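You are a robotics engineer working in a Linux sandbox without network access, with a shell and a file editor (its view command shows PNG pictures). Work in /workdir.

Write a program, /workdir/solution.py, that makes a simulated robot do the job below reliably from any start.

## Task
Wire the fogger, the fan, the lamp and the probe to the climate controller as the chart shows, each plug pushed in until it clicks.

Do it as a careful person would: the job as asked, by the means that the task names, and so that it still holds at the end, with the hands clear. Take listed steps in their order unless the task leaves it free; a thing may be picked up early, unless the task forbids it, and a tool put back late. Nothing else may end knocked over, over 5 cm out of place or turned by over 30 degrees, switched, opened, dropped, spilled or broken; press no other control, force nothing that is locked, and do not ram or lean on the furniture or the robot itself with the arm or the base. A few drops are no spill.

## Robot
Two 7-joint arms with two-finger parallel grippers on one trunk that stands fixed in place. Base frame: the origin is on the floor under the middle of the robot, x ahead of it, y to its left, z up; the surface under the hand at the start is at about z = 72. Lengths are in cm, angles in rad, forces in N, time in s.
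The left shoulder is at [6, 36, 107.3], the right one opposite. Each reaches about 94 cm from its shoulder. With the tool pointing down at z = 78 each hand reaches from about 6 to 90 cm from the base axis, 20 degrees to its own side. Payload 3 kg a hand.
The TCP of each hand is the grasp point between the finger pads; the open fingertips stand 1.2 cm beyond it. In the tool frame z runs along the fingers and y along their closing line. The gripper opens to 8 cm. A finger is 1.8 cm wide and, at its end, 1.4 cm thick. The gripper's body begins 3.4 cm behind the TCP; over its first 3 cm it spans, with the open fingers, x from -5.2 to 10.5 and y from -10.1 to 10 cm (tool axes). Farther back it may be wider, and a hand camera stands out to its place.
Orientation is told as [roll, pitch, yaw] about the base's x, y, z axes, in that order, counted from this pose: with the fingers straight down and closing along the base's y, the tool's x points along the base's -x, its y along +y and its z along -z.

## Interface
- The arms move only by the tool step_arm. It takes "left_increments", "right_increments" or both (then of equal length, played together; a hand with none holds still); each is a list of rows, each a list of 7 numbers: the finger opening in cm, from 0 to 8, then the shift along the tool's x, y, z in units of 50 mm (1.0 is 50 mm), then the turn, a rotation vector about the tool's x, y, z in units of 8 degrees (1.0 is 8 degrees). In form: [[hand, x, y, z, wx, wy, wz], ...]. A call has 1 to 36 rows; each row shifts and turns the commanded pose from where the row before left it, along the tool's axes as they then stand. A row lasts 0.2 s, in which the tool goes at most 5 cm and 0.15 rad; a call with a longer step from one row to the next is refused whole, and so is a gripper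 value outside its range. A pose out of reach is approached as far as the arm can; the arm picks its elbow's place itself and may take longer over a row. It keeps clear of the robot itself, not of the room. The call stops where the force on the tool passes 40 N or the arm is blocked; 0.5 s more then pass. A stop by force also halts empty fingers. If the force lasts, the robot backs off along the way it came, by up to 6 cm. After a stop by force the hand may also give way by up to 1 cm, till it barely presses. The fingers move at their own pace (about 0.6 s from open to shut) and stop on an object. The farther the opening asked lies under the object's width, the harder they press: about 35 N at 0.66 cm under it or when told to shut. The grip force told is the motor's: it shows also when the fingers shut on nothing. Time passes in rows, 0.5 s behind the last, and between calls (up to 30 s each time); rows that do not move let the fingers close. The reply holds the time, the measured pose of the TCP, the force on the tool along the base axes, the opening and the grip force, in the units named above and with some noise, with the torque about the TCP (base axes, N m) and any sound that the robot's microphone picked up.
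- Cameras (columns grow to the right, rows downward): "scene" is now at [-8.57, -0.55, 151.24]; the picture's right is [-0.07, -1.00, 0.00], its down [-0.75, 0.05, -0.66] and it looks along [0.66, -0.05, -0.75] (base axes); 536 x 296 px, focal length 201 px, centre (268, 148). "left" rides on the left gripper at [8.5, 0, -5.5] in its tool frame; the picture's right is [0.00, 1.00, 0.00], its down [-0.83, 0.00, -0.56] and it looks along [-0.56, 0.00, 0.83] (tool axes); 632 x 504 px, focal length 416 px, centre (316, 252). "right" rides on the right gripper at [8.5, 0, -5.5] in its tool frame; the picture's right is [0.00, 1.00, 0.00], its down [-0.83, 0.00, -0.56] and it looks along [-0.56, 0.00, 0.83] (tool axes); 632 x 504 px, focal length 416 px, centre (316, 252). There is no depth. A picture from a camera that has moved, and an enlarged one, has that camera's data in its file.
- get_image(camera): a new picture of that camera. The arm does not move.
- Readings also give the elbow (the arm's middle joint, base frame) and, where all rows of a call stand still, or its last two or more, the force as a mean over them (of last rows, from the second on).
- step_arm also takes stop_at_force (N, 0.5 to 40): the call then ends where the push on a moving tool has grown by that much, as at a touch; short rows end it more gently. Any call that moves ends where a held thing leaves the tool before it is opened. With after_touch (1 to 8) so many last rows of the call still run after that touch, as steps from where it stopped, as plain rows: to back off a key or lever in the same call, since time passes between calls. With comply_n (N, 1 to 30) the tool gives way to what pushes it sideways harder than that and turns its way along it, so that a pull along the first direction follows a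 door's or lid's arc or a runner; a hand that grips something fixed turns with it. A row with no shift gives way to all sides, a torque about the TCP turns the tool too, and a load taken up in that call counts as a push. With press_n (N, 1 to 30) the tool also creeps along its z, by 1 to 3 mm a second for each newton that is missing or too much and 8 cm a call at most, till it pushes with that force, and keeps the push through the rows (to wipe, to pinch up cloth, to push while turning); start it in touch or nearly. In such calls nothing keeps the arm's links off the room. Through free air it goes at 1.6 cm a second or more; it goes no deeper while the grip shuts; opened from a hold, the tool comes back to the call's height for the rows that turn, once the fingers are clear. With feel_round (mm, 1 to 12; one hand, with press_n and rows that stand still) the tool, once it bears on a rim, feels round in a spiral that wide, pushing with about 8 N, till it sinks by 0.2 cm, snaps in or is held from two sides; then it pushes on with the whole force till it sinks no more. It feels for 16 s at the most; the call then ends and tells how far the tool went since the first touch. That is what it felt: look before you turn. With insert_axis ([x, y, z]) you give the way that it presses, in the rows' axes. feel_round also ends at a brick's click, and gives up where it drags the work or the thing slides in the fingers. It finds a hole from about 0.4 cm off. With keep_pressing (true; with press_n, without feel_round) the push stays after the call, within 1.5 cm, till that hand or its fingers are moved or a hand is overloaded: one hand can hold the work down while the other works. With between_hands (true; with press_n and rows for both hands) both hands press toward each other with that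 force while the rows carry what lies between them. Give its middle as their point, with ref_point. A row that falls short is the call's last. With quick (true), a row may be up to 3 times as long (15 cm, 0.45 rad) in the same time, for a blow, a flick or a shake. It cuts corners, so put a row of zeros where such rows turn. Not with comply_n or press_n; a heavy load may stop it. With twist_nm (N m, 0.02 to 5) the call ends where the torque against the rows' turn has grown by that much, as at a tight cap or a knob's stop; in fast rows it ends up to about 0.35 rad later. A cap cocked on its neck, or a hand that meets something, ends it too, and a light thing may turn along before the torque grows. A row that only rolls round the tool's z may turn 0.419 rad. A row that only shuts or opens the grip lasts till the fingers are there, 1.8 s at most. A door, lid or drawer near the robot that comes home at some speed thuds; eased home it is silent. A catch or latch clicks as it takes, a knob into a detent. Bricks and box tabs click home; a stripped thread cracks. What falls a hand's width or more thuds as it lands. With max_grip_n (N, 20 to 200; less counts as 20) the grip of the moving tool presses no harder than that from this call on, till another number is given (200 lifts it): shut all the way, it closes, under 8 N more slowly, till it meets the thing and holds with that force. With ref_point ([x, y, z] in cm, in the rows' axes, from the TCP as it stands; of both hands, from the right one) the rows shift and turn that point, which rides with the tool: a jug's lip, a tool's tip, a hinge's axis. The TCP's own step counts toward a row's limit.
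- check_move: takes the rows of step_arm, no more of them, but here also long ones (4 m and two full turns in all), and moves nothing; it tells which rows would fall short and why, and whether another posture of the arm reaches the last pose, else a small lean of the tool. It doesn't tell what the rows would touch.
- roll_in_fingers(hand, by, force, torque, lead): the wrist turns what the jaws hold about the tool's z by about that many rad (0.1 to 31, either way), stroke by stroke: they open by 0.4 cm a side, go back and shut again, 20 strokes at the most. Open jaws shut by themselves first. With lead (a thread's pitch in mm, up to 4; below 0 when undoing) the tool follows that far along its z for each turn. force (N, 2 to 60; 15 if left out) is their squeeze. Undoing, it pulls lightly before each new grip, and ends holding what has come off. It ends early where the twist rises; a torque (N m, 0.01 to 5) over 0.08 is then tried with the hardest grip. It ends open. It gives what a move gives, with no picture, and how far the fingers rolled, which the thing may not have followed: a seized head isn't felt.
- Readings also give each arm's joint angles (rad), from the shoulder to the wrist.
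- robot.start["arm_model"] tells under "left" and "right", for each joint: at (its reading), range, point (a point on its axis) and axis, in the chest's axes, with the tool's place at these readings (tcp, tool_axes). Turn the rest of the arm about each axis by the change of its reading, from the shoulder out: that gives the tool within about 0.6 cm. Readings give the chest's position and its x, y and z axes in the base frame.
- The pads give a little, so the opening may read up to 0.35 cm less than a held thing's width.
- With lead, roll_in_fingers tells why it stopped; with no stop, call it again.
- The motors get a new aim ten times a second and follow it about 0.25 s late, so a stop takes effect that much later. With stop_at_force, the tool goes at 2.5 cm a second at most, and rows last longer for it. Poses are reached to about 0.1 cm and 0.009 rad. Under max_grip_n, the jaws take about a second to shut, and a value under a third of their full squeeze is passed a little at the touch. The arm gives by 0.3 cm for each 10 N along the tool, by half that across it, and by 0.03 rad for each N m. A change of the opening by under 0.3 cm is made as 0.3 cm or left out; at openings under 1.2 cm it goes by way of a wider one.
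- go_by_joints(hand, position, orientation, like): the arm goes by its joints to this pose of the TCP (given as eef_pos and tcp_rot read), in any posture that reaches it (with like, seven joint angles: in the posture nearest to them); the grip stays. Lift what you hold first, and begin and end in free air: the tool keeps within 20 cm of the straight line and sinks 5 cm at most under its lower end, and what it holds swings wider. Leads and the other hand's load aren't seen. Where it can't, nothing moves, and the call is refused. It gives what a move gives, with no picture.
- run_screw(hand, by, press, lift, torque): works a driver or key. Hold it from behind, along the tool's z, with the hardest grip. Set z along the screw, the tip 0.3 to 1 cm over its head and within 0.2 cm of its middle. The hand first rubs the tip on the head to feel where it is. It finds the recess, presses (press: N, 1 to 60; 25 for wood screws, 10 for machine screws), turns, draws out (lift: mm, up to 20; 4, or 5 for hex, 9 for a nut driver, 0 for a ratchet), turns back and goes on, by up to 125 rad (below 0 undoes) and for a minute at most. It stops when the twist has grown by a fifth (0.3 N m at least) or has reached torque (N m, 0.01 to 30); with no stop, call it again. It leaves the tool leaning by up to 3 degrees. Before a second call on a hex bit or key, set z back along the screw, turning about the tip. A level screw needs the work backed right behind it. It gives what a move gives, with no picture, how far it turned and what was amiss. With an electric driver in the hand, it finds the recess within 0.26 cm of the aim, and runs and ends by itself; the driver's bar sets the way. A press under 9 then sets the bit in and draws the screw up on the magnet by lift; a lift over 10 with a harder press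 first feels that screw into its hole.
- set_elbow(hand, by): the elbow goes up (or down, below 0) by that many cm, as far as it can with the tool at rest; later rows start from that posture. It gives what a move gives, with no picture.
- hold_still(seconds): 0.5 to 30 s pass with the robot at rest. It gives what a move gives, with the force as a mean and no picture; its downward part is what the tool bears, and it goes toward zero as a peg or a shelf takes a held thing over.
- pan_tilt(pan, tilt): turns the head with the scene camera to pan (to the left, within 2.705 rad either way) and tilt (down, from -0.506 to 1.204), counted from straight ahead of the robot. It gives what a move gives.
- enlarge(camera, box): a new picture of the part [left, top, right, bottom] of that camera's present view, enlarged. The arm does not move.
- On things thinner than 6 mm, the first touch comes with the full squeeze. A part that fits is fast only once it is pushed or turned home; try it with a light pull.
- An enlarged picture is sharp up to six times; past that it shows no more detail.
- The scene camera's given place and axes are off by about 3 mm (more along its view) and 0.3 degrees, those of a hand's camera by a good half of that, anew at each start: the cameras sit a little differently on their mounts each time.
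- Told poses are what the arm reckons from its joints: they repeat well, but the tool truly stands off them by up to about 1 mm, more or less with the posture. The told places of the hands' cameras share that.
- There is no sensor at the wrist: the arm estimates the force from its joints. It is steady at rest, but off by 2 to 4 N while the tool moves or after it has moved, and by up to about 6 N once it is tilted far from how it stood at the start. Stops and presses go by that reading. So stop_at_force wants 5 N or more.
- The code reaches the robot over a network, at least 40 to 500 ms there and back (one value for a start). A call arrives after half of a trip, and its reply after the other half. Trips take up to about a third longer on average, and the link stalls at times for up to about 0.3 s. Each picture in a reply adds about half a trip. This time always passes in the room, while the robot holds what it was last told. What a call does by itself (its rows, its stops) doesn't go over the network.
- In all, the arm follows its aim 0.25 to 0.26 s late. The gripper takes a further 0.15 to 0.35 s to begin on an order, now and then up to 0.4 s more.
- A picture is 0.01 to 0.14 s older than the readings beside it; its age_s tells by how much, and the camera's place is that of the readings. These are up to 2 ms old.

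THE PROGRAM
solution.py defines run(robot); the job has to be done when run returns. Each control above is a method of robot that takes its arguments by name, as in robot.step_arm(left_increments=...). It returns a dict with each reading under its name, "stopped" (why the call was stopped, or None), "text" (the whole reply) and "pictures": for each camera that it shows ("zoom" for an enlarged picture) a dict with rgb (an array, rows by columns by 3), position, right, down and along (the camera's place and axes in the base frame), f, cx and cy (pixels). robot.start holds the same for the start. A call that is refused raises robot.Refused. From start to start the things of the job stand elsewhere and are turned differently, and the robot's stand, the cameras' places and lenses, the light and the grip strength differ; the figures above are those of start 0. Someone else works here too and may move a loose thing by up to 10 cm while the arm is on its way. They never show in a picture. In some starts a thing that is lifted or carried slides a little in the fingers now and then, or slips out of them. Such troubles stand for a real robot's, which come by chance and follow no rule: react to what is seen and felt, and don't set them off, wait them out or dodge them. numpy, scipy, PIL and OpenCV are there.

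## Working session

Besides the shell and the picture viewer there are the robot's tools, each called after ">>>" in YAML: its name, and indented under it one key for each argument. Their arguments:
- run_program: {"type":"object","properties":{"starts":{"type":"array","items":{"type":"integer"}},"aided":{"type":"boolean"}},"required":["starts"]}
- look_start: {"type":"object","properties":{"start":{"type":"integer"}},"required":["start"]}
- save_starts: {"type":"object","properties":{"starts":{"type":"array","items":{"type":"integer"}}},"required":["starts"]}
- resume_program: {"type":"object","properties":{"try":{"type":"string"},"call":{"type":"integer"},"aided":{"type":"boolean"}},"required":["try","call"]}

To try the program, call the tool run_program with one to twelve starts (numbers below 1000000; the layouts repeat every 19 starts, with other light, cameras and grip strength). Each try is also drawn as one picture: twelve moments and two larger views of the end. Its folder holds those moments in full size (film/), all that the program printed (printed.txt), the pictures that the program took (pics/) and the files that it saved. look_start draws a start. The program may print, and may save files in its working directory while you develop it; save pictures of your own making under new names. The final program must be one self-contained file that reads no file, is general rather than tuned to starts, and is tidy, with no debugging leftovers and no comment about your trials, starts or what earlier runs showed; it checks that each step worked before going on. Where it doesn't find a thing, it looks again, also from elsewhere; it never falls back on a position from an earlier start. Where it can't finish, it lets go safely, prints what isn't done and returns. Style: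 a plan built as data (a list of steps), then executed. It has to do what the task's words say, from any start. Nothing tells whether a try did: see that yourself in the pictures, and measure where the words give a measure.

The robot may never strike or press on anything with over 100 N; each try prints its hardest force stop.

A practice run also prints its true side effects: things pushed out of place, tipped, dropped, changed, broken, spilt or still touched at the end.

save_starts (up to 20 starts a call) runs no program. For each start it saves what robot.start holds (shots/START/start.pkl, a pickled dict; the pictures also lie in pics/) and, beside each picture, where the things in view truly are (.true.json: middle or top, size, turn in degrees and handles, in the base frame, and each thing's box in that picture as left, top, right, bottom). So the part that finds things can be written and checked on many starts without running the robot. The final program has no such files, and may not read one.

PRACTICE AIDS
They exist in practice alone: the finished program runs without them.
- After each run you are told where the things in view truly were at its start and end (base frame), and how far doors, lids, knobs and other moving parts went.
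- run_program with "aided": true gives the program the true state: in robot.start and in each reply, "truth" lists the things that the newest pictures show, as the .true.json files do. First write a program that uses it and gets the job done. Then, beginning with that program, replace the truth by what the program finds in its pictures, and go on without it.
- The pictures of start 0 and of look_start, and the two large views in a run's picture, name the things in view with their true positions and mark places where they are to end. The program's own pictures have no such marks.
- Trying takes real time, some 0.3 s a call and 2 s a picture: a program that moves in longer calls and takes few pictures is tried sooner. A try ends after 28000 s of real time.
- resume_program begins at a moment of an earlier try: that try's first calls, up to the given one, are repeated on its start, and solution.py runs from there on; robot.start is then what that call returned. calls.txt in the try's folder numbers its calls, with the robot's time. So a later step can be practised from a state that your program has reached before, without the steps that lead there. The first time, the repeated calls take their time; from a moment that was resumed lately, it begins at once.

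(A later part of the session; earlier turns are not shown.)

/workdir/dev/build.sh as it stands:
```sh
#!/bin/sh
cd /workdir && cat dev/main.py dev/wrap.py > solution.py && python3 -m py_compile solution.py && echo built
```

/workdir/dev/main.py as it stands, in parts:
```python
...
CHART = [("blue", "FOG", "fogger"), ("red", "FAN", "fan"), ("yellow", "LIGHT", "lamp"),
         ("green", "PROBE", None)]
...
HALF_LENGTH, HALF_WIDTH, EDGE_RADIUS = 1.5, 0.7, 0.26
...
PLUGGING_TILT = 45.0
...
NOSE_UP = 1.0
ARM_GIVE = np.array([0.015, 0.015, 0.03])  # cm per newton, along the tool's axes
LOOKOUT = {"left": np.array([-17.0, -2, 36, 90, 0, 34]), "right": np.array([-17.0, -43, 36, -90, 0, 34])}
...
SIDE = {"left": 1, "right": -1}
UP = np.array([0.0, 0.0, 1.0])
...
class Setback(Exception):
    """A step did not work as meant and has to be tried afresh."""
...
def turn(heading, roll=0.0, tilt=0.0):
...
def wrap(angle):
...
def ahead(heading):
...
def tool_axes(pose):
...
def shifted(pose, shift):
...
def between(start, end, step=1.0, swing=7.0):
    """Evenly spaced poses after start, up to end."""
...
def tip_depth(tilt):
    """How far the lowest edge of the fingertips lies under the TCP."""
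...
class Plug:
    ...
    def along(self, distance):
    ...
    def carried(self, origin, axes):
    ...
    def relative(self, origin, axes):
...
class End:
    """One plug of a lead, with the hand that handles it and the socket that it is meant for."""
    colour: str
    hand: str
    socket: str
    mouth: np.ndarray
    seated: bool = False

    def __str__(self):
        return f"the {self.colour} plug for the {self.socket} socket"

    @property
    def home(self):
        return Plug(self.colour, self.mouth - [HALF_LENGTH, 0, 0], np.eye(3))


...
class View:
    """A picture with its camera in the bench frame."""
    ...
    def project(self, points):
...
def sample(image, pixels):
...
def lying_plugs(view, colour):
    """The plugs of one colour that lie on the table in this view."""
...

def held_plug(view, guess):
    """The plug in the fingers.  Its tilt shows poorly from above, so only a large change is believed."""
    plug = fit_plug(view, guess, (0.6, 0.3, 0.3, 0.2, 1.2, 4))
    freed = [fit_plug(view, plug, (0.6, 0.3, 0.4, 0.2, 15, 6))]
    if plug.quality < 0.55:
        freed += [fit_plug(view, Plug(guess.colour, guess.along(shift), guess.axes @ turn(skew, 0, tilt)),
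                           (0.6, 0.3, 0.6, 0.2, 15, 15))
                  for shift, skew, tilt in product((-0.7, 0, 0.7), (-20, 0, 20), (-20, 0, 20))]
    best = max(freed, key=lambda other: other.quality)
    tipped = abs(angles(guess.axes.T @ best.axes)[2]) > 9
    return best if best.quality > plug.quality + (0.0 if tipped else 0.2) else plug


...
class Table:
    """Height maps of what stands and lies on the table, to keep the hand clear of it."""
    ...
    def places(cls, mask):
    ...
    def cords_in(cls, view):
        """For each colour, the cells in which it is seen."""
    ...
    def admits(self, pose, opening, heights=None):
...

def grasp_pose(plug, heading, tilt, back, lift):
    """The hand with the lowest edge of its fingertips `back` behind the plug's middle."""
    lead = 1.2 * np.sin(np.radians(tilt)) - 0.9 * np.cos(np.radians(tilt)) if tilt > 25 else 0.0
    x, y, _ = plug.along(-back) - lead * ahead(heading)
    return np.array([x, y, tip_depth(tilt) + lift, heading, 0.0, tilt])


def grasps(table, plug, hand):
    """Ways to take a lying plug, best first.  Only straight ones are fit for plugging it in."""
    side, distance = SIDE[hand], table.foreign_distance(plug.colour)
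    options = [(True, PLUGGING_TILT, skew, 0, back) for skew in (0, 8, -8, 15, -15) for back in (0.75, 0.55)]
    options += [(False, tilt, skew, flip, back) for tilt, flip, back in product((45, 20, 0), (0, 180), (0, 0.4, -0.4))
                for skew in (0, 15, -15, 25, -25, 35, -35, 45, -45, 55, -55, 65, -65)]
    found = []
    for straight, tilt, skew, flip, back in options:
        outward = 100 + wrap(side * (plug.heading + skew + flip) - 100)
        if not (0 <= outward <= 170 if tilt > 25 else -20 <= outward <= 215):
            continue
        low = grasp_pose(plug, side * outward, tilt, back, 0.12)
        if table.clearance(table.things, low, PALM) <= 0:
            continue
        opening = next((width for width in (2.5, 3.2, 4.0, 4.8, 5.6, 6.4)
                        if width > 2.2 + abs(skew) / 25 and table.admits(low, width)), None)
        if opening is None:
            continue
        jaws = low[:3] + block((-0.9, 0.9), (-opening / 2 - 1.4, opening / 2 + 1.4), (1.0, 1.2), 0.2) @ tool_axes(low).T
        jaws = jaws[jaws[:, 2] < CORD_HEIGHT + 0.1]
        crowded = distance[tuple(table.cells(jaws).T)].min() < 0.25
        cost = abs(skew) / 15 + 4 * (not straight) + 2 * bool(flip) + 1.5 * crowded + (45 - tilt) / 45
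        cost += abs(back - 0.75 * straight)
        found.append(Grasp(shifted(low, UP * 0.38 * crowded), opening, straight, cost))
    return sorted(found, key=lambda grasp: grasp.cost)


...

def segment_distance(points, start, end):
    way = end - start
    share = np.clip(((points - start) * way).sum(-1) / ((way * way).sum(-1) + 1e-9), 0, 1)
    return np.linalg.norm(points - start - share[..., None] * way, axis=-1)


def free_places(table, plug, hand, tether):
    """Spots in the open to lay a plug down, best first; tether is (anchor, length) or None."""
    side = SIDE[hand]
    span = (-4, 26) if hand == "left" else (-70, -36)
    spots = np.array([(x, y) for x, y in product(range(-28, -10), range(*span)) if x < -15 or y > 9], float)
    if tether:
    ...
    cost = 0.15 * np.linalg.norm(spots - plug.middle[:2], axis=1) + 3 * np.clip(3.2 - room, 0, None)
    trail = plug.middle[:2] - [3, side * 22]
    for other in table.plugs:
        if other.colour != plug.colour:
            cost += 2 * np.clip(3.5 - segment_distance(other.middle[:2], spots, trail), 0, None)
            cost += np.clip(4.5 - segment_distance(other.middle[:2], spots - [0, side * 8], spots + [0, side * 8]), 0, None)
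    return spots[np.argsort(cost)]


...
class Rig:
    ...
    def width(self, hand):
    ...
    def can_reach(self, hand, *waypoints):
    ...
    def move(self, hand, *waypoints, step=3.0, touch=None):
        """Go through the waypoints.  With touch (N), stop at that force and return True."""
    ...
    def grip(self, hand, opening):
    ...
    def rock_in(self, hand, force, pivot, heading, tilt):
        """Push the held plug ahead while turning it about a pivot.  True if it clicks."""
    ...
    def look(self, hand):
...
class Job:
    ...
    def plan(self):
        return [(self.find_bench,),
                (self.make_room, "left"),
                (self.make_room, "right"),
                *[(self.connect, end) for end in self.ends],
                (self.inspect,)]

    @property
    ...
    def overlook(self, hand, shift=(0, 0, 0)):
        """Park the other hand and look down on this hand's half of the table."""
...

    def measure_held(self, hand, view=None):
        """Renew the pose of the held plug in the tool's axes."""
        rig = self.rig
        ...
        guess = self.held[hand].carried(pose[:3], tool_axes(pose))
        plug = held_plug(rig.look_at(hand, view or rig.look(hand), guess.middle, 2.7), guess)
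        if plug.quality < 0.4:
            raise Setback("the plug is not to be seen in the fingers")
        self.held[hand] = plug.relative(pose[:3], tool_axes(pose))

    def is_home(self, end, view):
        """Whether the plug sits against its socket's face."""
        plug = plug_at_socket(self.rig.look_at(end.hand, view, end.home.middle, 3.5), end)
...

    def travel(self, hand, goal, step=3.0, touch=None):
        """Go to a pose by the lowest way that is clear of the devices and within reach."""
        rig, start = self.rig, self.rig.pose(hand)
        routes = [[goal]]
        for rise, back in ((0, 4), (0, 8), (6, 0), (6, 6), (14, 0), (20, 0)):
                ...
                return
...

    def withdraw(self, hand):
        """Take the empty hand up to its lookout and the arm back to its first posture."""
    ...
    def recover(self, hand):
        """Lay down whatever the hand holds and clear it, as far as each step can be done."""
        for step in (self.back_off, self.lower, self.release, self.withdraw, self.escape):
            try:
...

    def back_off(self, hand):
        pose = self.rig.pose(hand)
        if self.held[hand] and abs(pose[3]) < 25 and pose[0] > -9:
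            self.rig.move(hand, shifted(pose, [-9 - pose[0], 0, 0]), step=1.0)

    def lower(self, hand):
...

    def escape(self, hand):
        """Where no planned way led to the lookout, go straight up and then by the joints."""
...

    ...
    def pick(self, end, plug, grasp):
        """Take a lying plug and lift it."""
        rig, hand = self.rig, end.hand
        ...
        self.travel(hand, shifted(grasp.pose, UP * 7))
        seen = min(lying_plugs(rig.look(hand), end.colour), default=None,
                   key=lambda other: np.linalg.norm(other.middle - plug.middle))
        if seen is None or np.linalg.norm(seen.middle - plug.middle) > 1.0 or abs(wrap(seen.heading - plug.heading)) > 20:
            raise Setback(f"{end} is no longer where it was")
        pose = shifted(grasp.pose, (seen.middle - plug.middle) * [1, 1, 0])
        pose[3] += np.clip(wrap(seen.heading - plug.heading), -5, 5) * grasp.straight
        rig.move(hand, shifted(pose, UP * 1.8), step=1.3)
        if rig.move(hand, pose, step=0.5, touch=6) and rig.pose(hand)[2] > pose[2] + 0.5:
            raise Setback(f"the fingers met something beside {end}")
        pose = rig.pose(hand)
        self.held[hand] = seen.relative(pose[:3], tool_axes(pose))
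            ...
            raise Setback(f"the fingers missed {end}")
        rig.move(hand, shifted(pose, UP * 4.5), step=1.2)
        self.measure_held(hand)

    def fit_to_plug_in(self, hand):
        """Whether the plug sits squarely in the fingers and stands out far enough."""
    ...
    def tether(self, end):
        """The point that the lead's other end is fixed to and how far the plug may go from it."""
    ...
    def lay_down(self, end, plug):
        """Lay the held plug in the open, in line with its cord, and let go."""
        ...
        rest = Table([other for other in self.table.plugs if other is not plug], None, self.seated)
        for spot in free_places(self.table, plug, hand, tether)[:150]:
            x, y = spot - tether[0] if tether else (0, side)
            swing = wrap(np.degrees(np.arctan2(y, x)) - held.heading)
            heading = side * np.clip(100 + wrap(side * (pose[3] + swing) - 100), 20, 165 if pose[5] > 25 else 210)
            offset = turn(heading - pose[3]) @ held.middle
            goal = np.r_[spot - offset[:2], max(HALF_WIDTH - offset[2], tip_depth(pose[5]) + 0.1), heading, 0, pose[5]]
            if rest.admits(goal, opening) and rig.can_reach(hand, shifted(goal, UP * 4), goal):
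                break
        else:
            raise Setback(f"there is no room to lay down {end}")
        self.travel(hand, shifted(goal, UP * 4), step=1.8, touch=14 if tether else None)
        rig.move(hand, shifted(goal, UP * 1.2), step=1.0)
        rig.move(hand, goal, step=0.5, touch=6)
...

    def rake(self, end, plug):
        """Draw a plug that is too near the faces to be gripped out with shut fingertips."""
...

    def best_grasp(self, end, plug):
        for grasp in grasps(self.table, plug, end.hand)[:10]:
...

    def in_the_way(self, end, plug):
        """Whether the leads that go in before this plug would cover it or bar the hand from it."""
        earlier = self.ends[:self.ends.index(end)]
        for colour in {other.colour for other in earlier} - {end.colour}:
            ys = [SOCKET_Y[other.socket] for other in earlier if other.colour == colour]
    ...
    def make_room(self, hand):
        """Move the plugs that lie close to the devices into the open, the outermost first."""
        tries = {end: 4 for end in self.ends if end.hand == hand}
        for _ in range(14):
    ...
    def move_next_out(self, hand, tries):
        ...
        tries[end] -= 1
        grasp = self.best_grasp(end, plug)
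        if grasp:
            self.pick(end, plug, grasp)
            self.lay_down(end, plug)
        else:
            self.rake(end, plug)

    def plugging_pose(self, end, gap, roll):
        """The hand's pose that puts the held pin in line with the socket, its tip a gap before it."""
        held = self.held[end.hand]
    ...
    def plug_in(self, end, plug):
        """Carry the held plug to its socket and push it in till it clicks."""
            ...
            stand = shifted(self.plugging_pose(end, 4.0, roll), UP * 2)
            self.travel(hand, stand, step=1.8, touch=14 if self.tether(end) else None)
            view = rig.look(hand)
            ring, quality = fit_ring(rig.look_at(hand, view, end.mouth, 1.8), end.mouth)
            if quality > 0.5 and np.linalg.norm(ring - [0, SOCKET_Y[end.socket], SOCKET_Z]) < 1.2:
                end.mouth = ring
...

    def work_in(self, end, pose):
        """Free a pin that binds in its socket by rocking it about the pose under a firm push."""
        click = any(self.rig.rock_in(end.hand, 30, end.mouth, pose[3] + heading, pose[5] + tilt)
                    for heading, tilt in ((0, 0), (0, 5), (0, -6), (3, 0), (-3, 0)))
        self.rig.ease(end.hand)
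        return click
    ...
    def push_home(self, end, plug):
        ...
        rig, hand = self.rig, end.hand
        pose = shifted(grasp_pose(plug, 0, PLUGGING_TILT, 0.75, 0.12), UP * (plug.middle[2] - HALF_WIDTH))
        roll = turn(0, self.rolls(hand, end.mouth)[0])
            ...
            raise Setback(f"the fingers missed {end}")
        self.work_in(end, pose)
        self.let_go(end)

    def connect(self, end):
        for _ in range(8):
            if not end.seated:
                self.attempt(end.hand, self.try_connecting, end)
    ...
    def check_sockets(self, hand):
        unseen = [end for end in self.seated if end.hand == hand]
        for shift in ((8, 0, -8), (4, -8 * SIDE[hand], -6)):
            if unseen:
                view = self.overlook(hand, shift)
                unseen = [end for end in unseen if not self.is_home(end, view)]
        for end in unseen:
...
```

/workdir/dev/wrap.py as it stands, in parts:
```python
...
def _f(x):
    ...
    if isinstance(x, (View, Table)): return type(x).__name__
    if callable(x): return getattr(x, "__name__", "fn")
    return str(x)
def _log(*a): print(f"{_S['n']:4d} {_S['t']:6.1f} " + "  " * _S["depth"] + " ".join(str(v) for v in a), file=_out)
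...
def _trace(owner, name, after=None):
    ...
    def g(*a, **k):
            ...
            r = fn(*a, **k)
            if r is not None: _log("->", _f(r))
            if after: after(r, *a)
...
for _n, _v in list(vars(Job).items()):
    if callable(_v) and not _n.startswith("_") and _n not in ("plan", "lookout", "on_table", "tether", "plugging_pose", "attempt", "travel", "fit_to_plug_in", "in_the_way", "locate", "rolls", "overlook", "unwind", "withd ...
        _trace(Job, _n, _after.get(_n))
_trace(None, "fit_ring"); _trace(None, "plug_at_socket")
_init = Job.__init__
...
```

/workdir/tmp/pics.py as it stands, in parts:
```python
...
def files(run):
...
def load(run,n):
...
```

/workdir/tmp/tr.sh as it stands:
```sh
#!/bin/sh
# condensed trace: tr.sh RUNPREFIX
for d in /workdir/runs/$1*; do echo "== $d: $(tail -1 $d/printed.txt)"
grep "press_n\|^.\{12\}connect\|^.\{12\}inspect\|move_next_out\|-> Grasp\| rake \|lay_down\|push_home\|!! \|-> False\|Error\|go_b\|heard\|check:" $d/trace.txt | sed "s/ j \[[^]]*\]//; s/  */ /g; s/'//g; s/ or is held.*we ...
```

View /workdir/tmp/a.png

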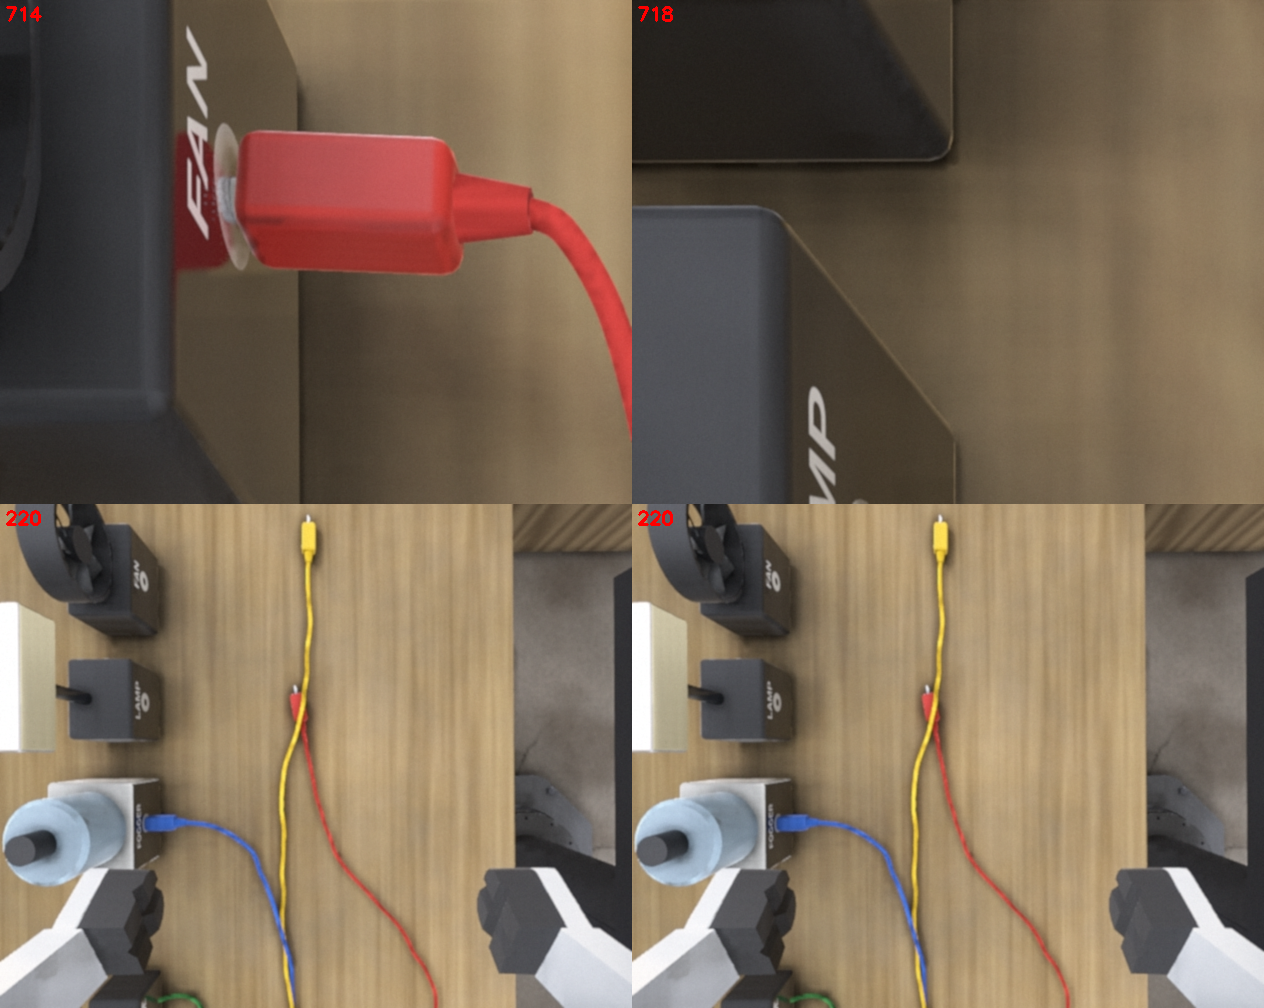

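```bash
cd /workdir; python3 - <<'EOF'
s=open('dev/main.py').read()
def rep(a,b,n=1):
    global s
    assert s.count(a)==n,(a,s.count(a))
    s=s.replace(a,b)

rep('''ARM_GIVE =''','''SNAG_FORCE = 10.0  # newtons: more than this on a carried plug means that a cord is caught
ARM_GIVE =''')
rep('''    seated: bool = False

''','''    seated: bool = False
    snagged: bool = False
    sweeps_left: int = 4

''')
rep('''def held_plug(view, guess):''','''def lead_across(view, plug, reach):
    """The colour of another lead that lies over the plug, within reach of its axis, or None."""
    spots = np.array(list(product(np.arange(-2.6, 1.5, 0.15), np.arange(-reach, reach + 0.01, 0.15), (HALF_WIDTH,))))
    pixels = view.project(plug.middle + spots @ plug.axes.T)
    shares = {colour: (sample(mask, pixels) > 0.5).sum() for colour, mask in view.masks.items() if colour != plug.colour}
    colour = max(shares, key=shares.get)
    return colour if shares[colour] >= 8 else None


def held_plug(view, guess):''')
rep('''def segment_distance(''','''def sweeps(table, plug, colour, hand):
    """Strokes (from, to) with which shut fingertips can push another lead's cord off the plug."""
    cord, own = Table.places(table.cords[colour]), Table.places(table.cords[plug.colour])[::5]
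    distance = np.linalg.norm(cord - plug.middle[:2], axis=1)
    if not (distance < 4).any():
        return []
    crossing = cord[distance < distance.min() + 0.5].mean(0) - plug.middle[:2]
    spots = np.unique(np.round(cord[(3.5 < distance) & (distance < 8)]), axis=0)
    found = []
    for spot in spots:
        piece = cord[np.linalg.norm(cord - spot, axis=1) < 1.5]
        spot, normal = piece.mean(0), np.linalg.eigh(np.cov(piece.T) if len(piece) > 2 else np.eye(2))[1][:, 0]
        for way, (outward, tilt) in product((normal, -normal), ((90, 20), (90, 0), (50, 45), (15, 45), (130, 20))):
            start, stop = (np.r_[0, 0, 0, SIDE[hand] * outward, 0, tilt] for _ in range(2))
            start, stop = (np.r_[grasp_pose(Plug(colour, np.r_[spot + reach * way, 0], np.eye(3)),
                                            SIDE[hand] * outward, tilt, 0, 0.08)] for reach in (-2.4, 2.6))
            if all(table.admits(pose, 0) for pose in [start, *between(start, stop, 0.7)]):
                in_lane = len(own) and segment_distance(own, spot - 2.4 * way, spot + 3.5 * way).min() < 1.8
                cost = np.linalg.norm(spot - plug.middle[:2]) + 4 * in_lane - 2 * crossing @ way - way[0] + tilt / 45
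                found.append((cost, start, stop))
    return [option[1:] for option in sorted(found, key=lambda option: option[0])]


def segment_distance(''')
rep('''            start, stop = (np.r_[0, 0, 0, SIDE[hand] * outward, 0, tilt] for _ in range(2))
            start, stop = (np.r_[grasp_pose(Plug(colour, np.r_[spot + reach * way, 0], np.eye(3)),
                                            SIDE[hand] * outward, tilt, 0, 0.08)] for reach in (-2.4, 2.6))
''','''            start, stop = (tips_at(spot + reach * way, SIDE[hand] * outward, tilt, 0.08) for reach in (-2.4, 2.6))
''')
rep('''def grasp_pose(plug, heading, tilt, back, lift):
    """The hand with the lowest edge of its fingertips `back` behind the plug's middle."""
    lead = 1.2 * np.sin(np.radians(tilt)) - 0.9 * np.cos(np.radians(tilt)) if tilt > 25 else 0.0
    x, y, _ = plug.along(-back) - lead * ahead(heading)
    return np.array([x, y, tip_depth(tilt) + lift, heading, 0.0, tilt])
''','''def tips_at(spot, heading, tilt, lift):
    """The hand with the lowest edge of its fingertips `lift` above a spot on the table."""
    lead = 1.2 * np.sin(np.radians(tilt)) - 0.9 * np.cos(np.radians(tilt)) if tilt > 25 else 0.0
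    return np.r_[spot[:2] - lead * ahead(heading)[:2], tip_depth(tilt) + lift, heading, 0.0, tilt]
''')
rep("low = grasp_pose(plug, side * outward, tilt, back, 0.12)","low = tips_at(plug.along(-back), side * outward, tilt, 0.12)")
rep("pose = shifted(grasp_pose(plug, 0, PLUGGING_TILT, 0.75, 0.12), UP * (plug.middle[2] - HALF_WIDTH))",
    "pose = tips_at(plug.along(-0.75), 0, PLUGGING_TILT, plug.middle[2] - HALF_WIDTH + 0.12)")

# staging: better trail, and only where the plug can be taken straight afterwards
rep('''    trail = plug.middle[:2] - [3, side * 22]
    for other in table.plugs:
        if other.colour != plug.colour:
            cost += 2 * np.clip(3.5 - segment_distance(other.middle[:2], spots, trail), 0, None)
''','''    cord = np.vstack([Table.places(table.cords[plug.colour]), plug.middle[:2]])
    trail = cord[np.abs(np.linalg.norm(cord - plug.middle[:2], axis=1) - 22).argmin()]
    for other in table.plugs:
        if other.colour != plug.colour:
            cost += 2 * np.clip(3.5 - segment_distance(other.middle[:2], spots, trail), 0, None)
''')
rep('''        for spot in free_places(self.table, plug, hand, tether)[:150]:
            x, y = spot - tether[0] if tether else (0, side)
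            swing = wrap(np.degrees(np.arctan2(y, x)) - held.heading)
            heading = side * np.clip(100 + wrap(side * (pose[3] + swing) - 100), 20, 165 if pose[5] > 25 else 210)
            offset = turn(heading - pose[3]) @ held.middle
            goal = np.r_[spot - offset[:2], max(HALF_WIDTH - offset[2], tip_depth(pose[5]) + 0.1), heading, 0, pose[5]]
            if rest.admits(goal, opening) and rig.can_reach(hand, shifted(goal, UP * 4), goal):
                break
        else:
            raise Setback(f"there is no room to lay down {end}")
        self.travel(hand, shifted(goal, UP * 4), step=1.8, touch=14 if tether else None)
''','''        for spot, bend in product(free_places(self.table, plug, hand, tether)[:200], (0, 20, 40)):
            x, y = spot - tether[0] if tether else (0, side)
            swing = wrap(np.degrees(np.arctan2(y, x)) - side * bend - held.heading)
            heading = side * np.clip(100 + wrap(side * (pose[3] + swing) - 100), 20, 165 if pose[5] > 25 else 210)
            laid = held.carried(np.zeros(3), turn(heading - pose[3]))
            goal = np.r_[spot - laid.middle[:2], max(HALF_WIDTH - laid.middle[2], tip_depth(pose[5]) + 0.1),
                         heading, 0, pose[5]]
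            regrasps = [tips_at(spot + [1.2, 0], laid.heading + skew, PLUGGING_TILT, 0.12) for skew in (-10, 0, 10)]
            if rest.admits(goal, opening) and all(rest.admits(regrasp, 2.5, rest.fixed) for regrasp in regrasps) \\
                    and rig.can_reach(hand, shifted(goal, UP * 4), goal):
                break
        else:
            raise Setback(f"there is no room to lay down {end}")
        self.carry(end, shifted(goal, UP * 4))
''')
rep('''    def travel(self, hand, goal, step=3.0, touch=None):
        """Go to a pose by the lowest way that is clear of the devices and within reach."""
        rig, start = self.rig, self.rig.pose(hand)
''','''    def way_to(self, hand, goal):
        """Waypoints of the lowest way to a pose that is clear of the devices and within reach."""
        rig, start = self.rig, self.rig.pose(hand)
        opening = rig.width(hand) if self.held[hand] else rig.openings[hand]
''')
rep('''            if all(self.table.admits(pose, rig.width(hand), self.table.fixed) for pose in poses) \\
                    and rig.can_reach(hand, *route):
                if rig.move(hand, *route, step=step, touch=touch):
                    raise Setback("the lead is caught")
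                return
        raise Setback(f"there is no clear way for the {hand} hand")
''','''            if all(self.table.admits(pose, opening, self.table.fixed) for pose in poses) and rig.can_reach(hand, *route):
                return route
        raise Setback(f"there is no clear way for the {hand} hand")

    def travel(self, hand, goal):
        self.rig.move(hand, *self.way_to(hand, goal))

    def carry(self, end, goal):
        """Take the held plug to a pose; if a cord holds it back, return the way it came."""
        rig, hand = self.rig, end.hand
        route = self.way_to(hand, goal)
        poses = [rig.pose(hand), *rig.route(hand, route, 2.0)]
        if rig.move(hand, *route, step=1.8, touch=SNAG_FORCE):
            passed = np.abs(np.array(poses) - rig.pose(hand)).sum(1).argmin()
            rig.move(hand, *poses[max(passed - 1, 0)::-1], step=2.1)
            end.snagged = True
            raise Setback(f"a cord holds back {end}")
''')
rep('''            self.travel(hand, stand, step=1.8, touch=14 if self.tether(end) else None)
''','''            self.carry(end, stand)
''')
rep('''        """Take a lying plug and lift it."""''','''        """Take a lying plug and lift it, unless a cord has to be swept off it first."""''')
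rep('''        seen = min(lying_plugs(rig.look(hand), end.colour), default=None,
''','''        view = rig.look(hand)
        seen = min(lying_plugs(view, end.colour), default=None,
''')
rep('''        pose = shifted(grasp.pose, (seen.middle - plug.middle) * [1, 1, 0])
''','''        across = lead_across(view, seen, 1.5 if end.snagged else 0.45)
        if across and end.sweeps_left and self.sweep(end, seen, across):
            return
        pose = shifted(grasp.pose, (seen.middle - plug.middle) * [1, 1, 0])
''')
rep('''        rig.move(hand, shifted(pose, UP * 1.8), step=1.3)
        if rig.move(hand, pose, step=0.5, touch=6) and rig.pose(hand)[2] > pose[2] + 0.5:
            raise Setback(f"the fingers met something beside {end}")
''','''        if rig.move(hand, shifted(pose, UP * 3), pose, step=0.5, touch=6) and rig.pose(hand)[2] > pose[2] + 0.5:
            end.snagged = True
            raise Setback(f"the fingers met something beside {end}")
''')
rep('''        rig.move(hand, shifted(pose, UP * 4.5), step=1.2)
        self.measure_held(hand)
''','''        if (grasp.straight and rig.width(hand) > 1.6) or rig.move(hand, shifted(pose, UP * 4.5), touch=SNAG_FORCE):
            end.snagged = True
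            raise Setback(f"a cord is caught with {end}")
        self.measure_held(hand)
''')
rep('''    def best_grasp(self, end, plug):''','''    def sweep(self, end, plug, colour):
        """Push another lead's cord off the plug.  False if no stroke is to be had."""
        rig, hand = self.rig, end.hand
        for start, stop in sweeps(self.table, plug, colour, hand)[:12]:
            if rig.can_reach(hand, shifted(start, UP * 7), start, stop):
                end.snagged, end.sweeps_left = False, end.sweeps_left - 1
                rig.openings[hand] = 0.0
                self.travel(hand, shifted(start, UP * 7))
                rig.move(hand, start, step=0.5, touch=5)
                rig.move(hand, np.r_[stop[:2], rig.pose(hand)[2], stop[3:]], step=0.5, touch=7)
                self.withdraw(hand)
                return True
        return False

    def best_grasp(self, end, plug):''')
rep('''        grasp = self.best_grasp(end, plug)
        if grasp:
            self.pick(end, plug, grasp)
            self.lay_down(end, plug)
        else:
            self.rake(end, plug)
''','''        if self.get_hold(end, plug):
            self.lay_down(end, plug)
''')
rep('''    def in_the_way(self, end, plug):''','''    def get_hold(self, end, plug):
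        """Take the plug, or else make it easier to take.  True if it is held."""
        grasp = self.best_grasp(end, plug)
        if grasp:
            self.pick(end, plug, grasp)
        else:
            self.rake(end, plug)
        return self.held[end.hand] is not None

    def in_the_way(self, end, plug):''')
rep('''        grasp = self.best_grasp(end, plug)
        if grasp is None:
            return self.rake(end, plug)
        self.pick(end, plug, grasp)
        if self.fit_to_plug_in(end.hand):
            self.plug_in(end, plug)
        else:
            self.lay_down(end, plug)
''','''        if self.get_hold(end, plug):
            (self.plug_in if self.fit_to_plug_in(end.hand) else self.lay_down)(end, plug)
''')
rep("for _ in range(8):\n            if not end.seated","for _ in range(12):\n            if not end.seated")
rep('''        for colour in {other.colour for other in earlier} - {end.colour}:''','''        for colour in {other.colour for other in earlier if not other.seated} - {end.colour}:''')
rep('''        tries = {end: 4 for end in self.ends if end.hand == hand}''','''        tries = {end: 4 for end in self.ends if end.hand == hand and not end.seated}''')
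rep('''        return [(self.find_bench,),
                (self.make_room, "left"),
                (self.make_room, "right"),
                *[(self.connect, end) for end in self.ends],
                (self.inspect,)]
''','''        steps = [(self.find_bench,)]
        for colour, _, device in CHART:
            steps += [(self.make_room, hand) for hand in SIDE if device]
            steps += [(self.connect, end) for end in self.ends if end.colour == colour]
        return steps + [(self.inspect,)]
''')
rep('''        for shift in ((8, 0, -8), (4, -8 * SIDE[hand], -6)):
            if unseen:
                view = self.overlook(hand, shift)
''','''        for x, y, z in ((8, 0, -8), (5, -3, -5)):
            if unseen:
                y += np.mean([end.mouth[1] for end in unseen]) - LOOKOUT[hand][1]
                view = self.overlook(hand, (x, y, z))
''')
rep('''    def work_in(self, end, pose):
        """Free a pin that binds in its socket by rocking it about the pose under a firm push."""
        click = any(self.rig.rock_in(end.hand, 30, end.mouth, pose[3] + heading, pose[5] + tilt)
                    for heading, tilt in ((0, 0), (0, 5), (0, -6), (3, 0), (-3, 0)))
''','''    def work_in(self, end, pose, swing=5.5):
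        """Free a pin that binds in its socket by rocking it about the pose under a firm push."""
        click = any(self.rig.rock_in(end.hand, 30, end.mouth, pose[3] + heading * swing, pose[5] + tilt * swing)
                    for heading, tilt in ((0, 0), (0, 1), (0, -1), (0.55, 0), (-0.55, 0)))
''')
rep("        self.work_in(end, pose)\n","        self.work_in(end, pose, swing=2.5)\n")
rep('''        for step in (self.back_off, self.lower, self.release, self.withdraw, self.escape):''','''        for step in (self.back_off, self.lower, self.release, self.disengage, self.withdraw, self.escape):''')
rep('''        if self.held[hand] and abs(pose[3]) < 25 and pose[0] > -9:
            self.rig.move(hand, shifted(pose, [-9 - pose[0], 0, 0]), step=1.0)
''','''        if self.held[hand] and abs(pose[3]) < 25 and pose[0] > -9 and pose[2] > 3.5:
            self.rig.move(hand, shifted(pose, [-9 - pose[0], 0, 0]), step=1.0, touch=SNAG_FORCE)
''')
rep('''    def escape(self, hand):''','''    def disengage(self, hand):
        """Rise from the table gently, opening wider wherever something hangs on the fingers."""
        rig = self.rig
        for _ in range(4):
            pose = rig.pose(hand)
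            if pose[2] > 13 or not rig.move(hand, shifted(pose, UP * (14 - pose[2])), step=1.0, touch=7):
                return
            rig.move(hand, shifted(rig.pose(hand), -UP), step=1.0, touch=7)
            rig.grip(hand, min(8.0, rig.width(hand) + 2))

    def escape(self, hand):''')
open('dev/main.py','w').write(s)
w=open('dev/wrap.py').read()
w=w.replace('"attempt", "travel",','"attempt", "travel", "way_to", "get_hold",').replace('_trace(None, "fit_ring")','_trace(None, "lead_across"); _trace(None, "fit_ring")').replace('    if callable(x): return','    if isinstance(x, dict): return ""\n    if callable(x): return')
open('dev/wrap.py','w').write(w)
EOF
sed -i 's/| rake /| rake \\| sweep /; s/move_next_out\\|//' tmp/tr.sh; cat tmp/tr.sh | tail -1 | cut -c1-200; dev/build.sh
cat > tmp/t6.py <<'EOF'
"lead_across in all close looks of runs + sweep plans"
import sys,re,time,numpy as np; sys.path.insert(0,'dev'); sys.path.insert(0,'tmp')
import main as M, pics
np.set_printoptions(precision=1,suppress=True)
V=lambda s:np.array(s.split(),float)
for run in sys.argv[1:]:
  F=pics.files(run); seen=set()
  for l in open(f'runs/{run}/trace.txt'):
    if ' bench ' in l: o,a=map(V,re.findall(r'\[(.*?)\]',l)); A=M.turn(a[0])
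    m=re.search(r' pick (\w+)/(\w+) Plug\(\w+ \[(.*?)\] \[(.*?)\]',l)
    if m and int(l[:4])<400:
        n=int(l[:4]); k=min(k for k in F if k>n); j=max(k for k in F if k<=n)
        v=M.View(pics.load(run,k),o,A)
        p=min(M.lying_plugs(v,m[1]),default=None,key=lambda q:np.linalg.norm(q.middle-V(m[3])))
        if p is None or np.linalg.norm(p.middle-V(m[3]))>1: continue
        c=M.lead_across(v,p,0.45)
        if c:
            sv=M.View(pics.load(run,j),o,A); t=M.Table([q for cc in sv.masks for q in M.lying_plugs(sv,cc)],M.Table.cords_in(sv))
            t0=time.time(); S=M.sweeps(t,p,c,m[2])
            print(run,k,m[1],m[2],p.middle,'h%.0f'%p.heading,'across',c,len(S),S[:1],'%.1fs'%(time.time()-t0))
EOF
python3 tmp/t6.py 013_start2 013_start4 013_start11 013_start14 012_start0 012_start17
```

```text
grep "press_n\|^.\{12\}connect\|^.\{12\}inspect\|-> Grasp\| rake \| sweep \|lay_down\|push_home\|!! \|-> False\|Error\|go_b\|heard\|check:" $d/trace.txt | sed "s/ j \[[^]]*\]//; s/  */ /g; s/'//g; s/ 
built
013_start2 224 red right [-15.1 -52.    0.7] h-79 across yellow 123 [(array([-18.4, -55.8,   1.3, -90. ,   0. ,   0. ]), array([-13.4, -56.1,   1.3, -90. ,   0. ,   0. ]))] 0.2s
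013_start2 257 yellow left [-13.5 -20.6   0.7] h98 across red 35 [(array([-15.2, -15.5,   1.5, 130. ,   0. ,  20. ]), array([-10.3, -16.6,   1.5, 130. ,   0. ,  20. ]))] 0.1s
012_start17 170 red right [-16.3 -54.2   0.7] h-99 across yellow 84 [(array([-19.2, -50. ,   1.3, -90. ,   0. ,   0. ]), array([-14.2, -50. ,   1.3, -90. ,   0. ,   0. ]))] 0.1s
```

```bash
cd /workdir; python3 - <<'EOF'
s=open('dev/main.py').read()
def rep(a,b,n=1):
    global s
    assert s.count(a)==n,(a,s.count(a))
    s=s.replace(a,b)
rep('''def sweeps(table, plug, colour, hand):
    """Strokes (from, to) with which shut fingertips can push another lead's cord off the plug."""
''','''def sweeps(table, plug, colour, hand, inward):
    """Strokes (from, to) with which shut fingertips can push another lead's cord off the plug."""
''')
rep('''                cost = np.linalg.norm(spot - plug.middle[:2]) + 4 * in_lane - 2 * crossing @ way - way[0] + tilt / 45
                found.append((cost, start, stop))
''','''                cost = np.linalg.norm(spot - plug.middle[:2]) + 4 * in_lane - 2 * crossing @ way + tilt / 45
                found.append((cost - (way[0] if inward else -way[0]), start, stop))
''')
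rep('''        for start, stop in sweeps(self.table, plug, colour, hand)[:12]:''','''        plugged = any(other.colour == colour for other in self.seated)
        for start, stop in sweeps(self.table, plug, colour, hand, inward=plugged)[:12]:''')
rep('''            raise Setback(f"a cord is caught with {end}")
        self.measure_held(hand)
''','''            raise Setback(f"a cord is caught with {end}")
        view = rig.look(hand)
        if lead_across(view, self.measure_held(hand, view), 0.45) and end.sweeps_left:
            end.snagged, end.sweeps_left = True, end.sweeps_left - 1
            raise Setback(f"a cord runs over {end} between the fingers")
''')
rep('''    def measure_held(self, hand, view=None):
        """Renew the pose of the held plug in the tool's axes."""''','''    def measure_held(self, hand, view):
        """Renew the pose of the held plug in the tool's axes, and return the plug as it is seen."""''')
rep("view or rig.look(hand)","view")
rep('''        self.held[hand] = plug.relative(pose[:3], tool_axes(pose))

    def is_home''','''        self.held[hand] = plug.relative(pose[:3], tool_axes(pose))
        return plug

    def is_home''')
rep("sweeps_left: int = 4","sweeps_left: int = 6")
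open('dev/main.py','w').write(s)
w=open('dev/wrap.py').read()
w=w.replace('if r is not None: _log("->", _f(r))','if r is not None and name not in ("measure_held", "survey"): _log("->", _f(r))')
open('dev/wrap.py','w').write(w)
EOF
sed -i 's/M.sweeps(t,p,c,m\[2\])/M.sweeps(t,p,c,m[2],False)/' tmp/t6.py; dev/build.sh
```

```text
built
```

>>> run_program:
  starts: [2,4,5,6]
  aided: true

```text
start 2: the program ran to its end; ended at 548 s after 365 calls; force stops 0; side effects: none; picture: runs/014_start2/film.png
truly, at the start (base frame, cm): blue lead middle [60.8, -0.8, 72.2]; blue plug middle [60.7, 27.7, 72.7], turned 0.0 degrees; blue plug middle [60.8, -29.3, 72.7], turned -180.0 degrees; yellow lead middle [63.6, -16.6, 72.3]; yellow plug middle [63.1, 15.4, 72.7], turned -2.0 degrees; yellow plug middle [65.2, -48.5, 72.7], turned -177.0 degrees; red lead middle [48.0, 1.6, 72.2]; red plug middle [42.6, 36.7, 72.7], turned 9.0 degrees; red plug middle [53.4, -33.5, 72.7], turned -171.0 degrees; green lead middle [65.2, 12.3, 72.3]; green plug middle [65.8, 32.6, 72.7], turned 1.0 degrees
truly, at the end (base frame, cm): blue lead middle [57.3, -0.8, 73.6]; blue plug middle [67.0, 20.5, 76.0], turned -90.0 degrees; blue plug middle [67.0, -21.9, 76.0], turned -91.0 degrees; yellow lead middle [57.3, -9.1, 73.4]; yellow plug middle [66.9, 15.5, 76.1], turned -90.0 degrees; yellow plug middle [67.0, -33.9, 76.0], turned -91.0 degrees; red lead middle [56.4, -17.5, 73.4]; red plug middle [67.0, 10.5, 76.0], turned -89.0 degrees; red plug middle [67.0, -45.9, 76.0], turned -91.0 degrees; green lead middle [60.6, 10.6, 73.0]; green plug middle [67.2, 25.5, 76.0], turned -90.0 degrees
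Trying again: the fingers missed the yellow plug for the LIGHT socket
sim 546 s, real 774 s, 365 calls

start 4: the program ran to its end; ended at 382 s after 284 calls; force stops 0; side effects: none; picture: runs/014_start4/film.png
truly, at the start (base frame, cm): blue lead middle [47.8, -7.9, 72.2]; blue plug middle [41.9, 19.9, 72.7], turned 8.0 degrees; blue plug middle [54.0, -35.7, 72.7], turned -167.0 degrees; yellow lead middle [48.3, -21.9, 72.3]; yellow plug middle [52.2, 9.3, 72.7], turned 4.0 degrees; yellow plug middle [46.5, -53.5, 72.7], turned 173.0 degrees; red lead middle [46.0, -2.7, 72.3]; red plug middle [48.9, 32.4, 72.7], turned -5.0 degrees; red plug middle [42.7, -37.9, 72.7], turned 175.0 degrees; green lead middle [59.2, -2.2, 72.3]; green plug middle [62.2, 16.1, 72.7], turned -6.0 degrees
truly, at the end (base frame, cm): blue lead middle [57.6, -11.3, 73.4]; blue plug middle [66.9, 10.5, 76.0], turned -88.0 degrees; blue plug middle [67.0, -32.0, 76.0], turned -91.0 degrees; yellow lead middle [57.2, -19.6, 73.4]; yellow plug middle [66.9, 5.5, 76.0], turned -89.0 degrees; yellow plug middle [67.0, -44.0, 76.0], turned -90.0 degrees; red lead middle [57.2, -26.7, 73.4]; red plug middle [67.0, 0.5, 76.0], turned -89.0 degrees; red plug middle [67.0, -56.0, 76.0], turned -90.0 degrees; green lead middle [60.2, 0.5, 73.2]; green plug middle [67.2, 15.5, 76.0], turned -90.0 degrees
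sim 382 s, real 707 s, 284 calls

start 5: the program ran to its end; ended at 1101 s after 713 calls; force stops 2, the hardest at 40 N; side effects: yellow lead a is still touched; picture: runs/014_start5/film.png
truly, at the start (base frame, cm): blue lead middle [62.6, 2.1, 72.2]; blue plug middle [59.8, 30.4, 72.7], turned 6.0 degrees; blue plug middle [65.3, -26.3, 72.7], turned -174.0 degrees; yellow lead middle [57.8, -5.3, 72.2]; yellow plug middle [52.7, 26.2, 72.7], turned 9.0 degrees; yellow plug middle [63.1, -36.9, 72.7], turned -171.0 degrees; red lead middle [47.8, 17.7, 72.2]; green lead middle [65.2, 23.8, 72.3]; green plug middle [62.3, 45.1, 72.7], turned 5.0 degrees
truly, at the end (base frame, cm): blue lead middle [57.5, 9.2, 73.4]; blue plug middle [66.9, 30.5, 76.0], turned -89.0 degrees; blue plug middle [67.0, -11.9, 76.0], turned -91.0 degrees; yellow lead middle [55.8, -0.1, 72.8]; yellow plug middle [66.9, 25.5, 75.9], turned -90.0 degrees; yellow plug middle [53.2, -31.8, 72.7], turned 173.0 degrees; red lead middle [56.5, -7.7, 73.4]; red plug middle [66.9, 20.5, 75.9], turned -88.0 degrees; red plug middle [67.0, -36.0, 76.0], turned -91.0 degrees; green lead middle [65.2, 23.8, 72.3]; green plug middle [62.3, 45.1, 72.7], turned 5.0 degrees; wiring chart middle [99.8, 10.1, 90.3], turned -92.0 degrees
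Trying again: the fingers missed the blue plug for the fogger socket
Traceback (most recent call last):
  File "solution.py", line 1279, in run
    _run(robot)
    ~~~~^^^^^^^
  File "solution.py", line 1192, in run
    step(*arguments)
    ~~~~^^^^^^^^^^^^
  File "solution.py", line 1252, in g
    r = fn(*a, **k)
  File "solution.py", line 1151, in connect
    self.attempt(end.hand, self.try_connecting, end)
    ~~~~~~~~~~~~^^^^^^^^^^^^^^^^^^^^^^^^^^^^^^^^^^^^
  File "solution.py", line 1182, in attempt
    action(*arguments)
    ~~~~~~^^^^^^^^^^^^
  File "solution.py", line 1252, in g
    r = fn(*a, **k)
  File "solution.py", line 1156, in try_connecting
    return self.push_home(end, plug)
           ~~~~~~~~~~~~~~^^^^^^^^^^^
  File "solution.py", line 1252, in g
    r = fn(*a, **k)
  File "solution.py", line 1145, in push_home
    self.work_in(end, pose, swing=2.5)
    ~~~~~~~~~~~~^^^^^^^^^^^^^^^^^^^^^^
  File "solution.py", line 1252, in g
    r = fn(*a, **k)
  File "solution.py", line 1118, in work_in
    self.rig.ease(end.hand)
    ~~~~~~~~~~~~~^^^^^^^^^^
  File "solution.py", line 713, in ease
    self.step(hand, [np.r_[self.openings[hand], 0.85 * force * ARM_GIVE / 5 / 2, 0, 0, 0].tolist()] * 2)
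    ~~~~~~~~~^^^^^^^^^^^^^^^^^^^^^^^^^^^^^^^^^^^^^^^^^^^^^^^^^^^^^^^^^^^^^^^^^^^^^^^^^^^^^^^^^^^^^^^^^^^
  File "solution.py", line 616, in step
    return self.call("step_arm", **{hand + "_increments": rows}, **options)
           ~~~~~~~~~^^^^^^^^^^^^^^^^^^^^^^^^^^^^^^^^^^^^^^^^^^^^^^^^^^^^^^^
  File "solution.py", line 1229, in _traced_call
    if _S["t"] > LIMIT: raise RuntimeError("time limit")
                        ^^^^^^^^^^^^^^^^^^^^^^^^^^^^^^^^
RuntimeError: time limit
sim 1101 s, real 1182 s, 714 calls

start 6: the program ran to its end; ended at 437 s after 311 calls; force stops 0; side effects: none; picture: runs/014_start6/film.png
truly, at the start (base frame, cm): blue lead middle [54.7, -0.1, 72.3]; blue plug middle [48.5, 27.7, 72.7], turned 11.0 degrees; blue plug middle [60.2, -27.9, 72.7], turned -168.0 degrees; yellow lead middle [55.6, -10.7, 72.2]; yellow plug middle [58.8, 20.9, 72.7], turned 1.0 degrees; yellow plug middle [53.5, -42.4, 72.7], turned 178.0 degrees; red lead middle [44.2, 1.1, 72.2]; red plug middle [44.3, 36.6, 72.7], turned 0.0 degrees; green lead middle [61.3, 19.4, 72.4]; green plug middle [61.4, 41.3, 72.7], turned 2.0 degrees; wiring chart middle [87.6, -5.7, 90.3], turned -79.0 degrees
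truly, at the end (base frame, cm): blue lead middle [52.6, 3.9, 73.4]; blue plug middle [62.0, 25.5, 76.0], turned -89.0 degrees; blue plug middle [62.0, -16.9, 76.0], turned -91.0 degrees; yellow lead middle [52.6, -4.8, 73.4]; yellow plug middle [61.9, 20.5, 76.0], turned -90.0 degrees; yellow plug middle [62.0, -29.0, 76.0], turned -90.0 degrees; red lead middle [52.4, -11.8, 73.3]; red plug middle [62.0, 15.5, 76.0], turned -89.0 degrees; red plug middle [62.0, -40.9, 76.0], turned -91.0 degrees; green lead middle [55.8, 17.1, 73.2]; green plug middle [62.2, 30.5, 76.0], turned -90.0 degrees; wiring chart middle [87.6, -5.7, 90.3], turned -79.0 degrees
sim 436 s, real 666 s, 311 calls
```

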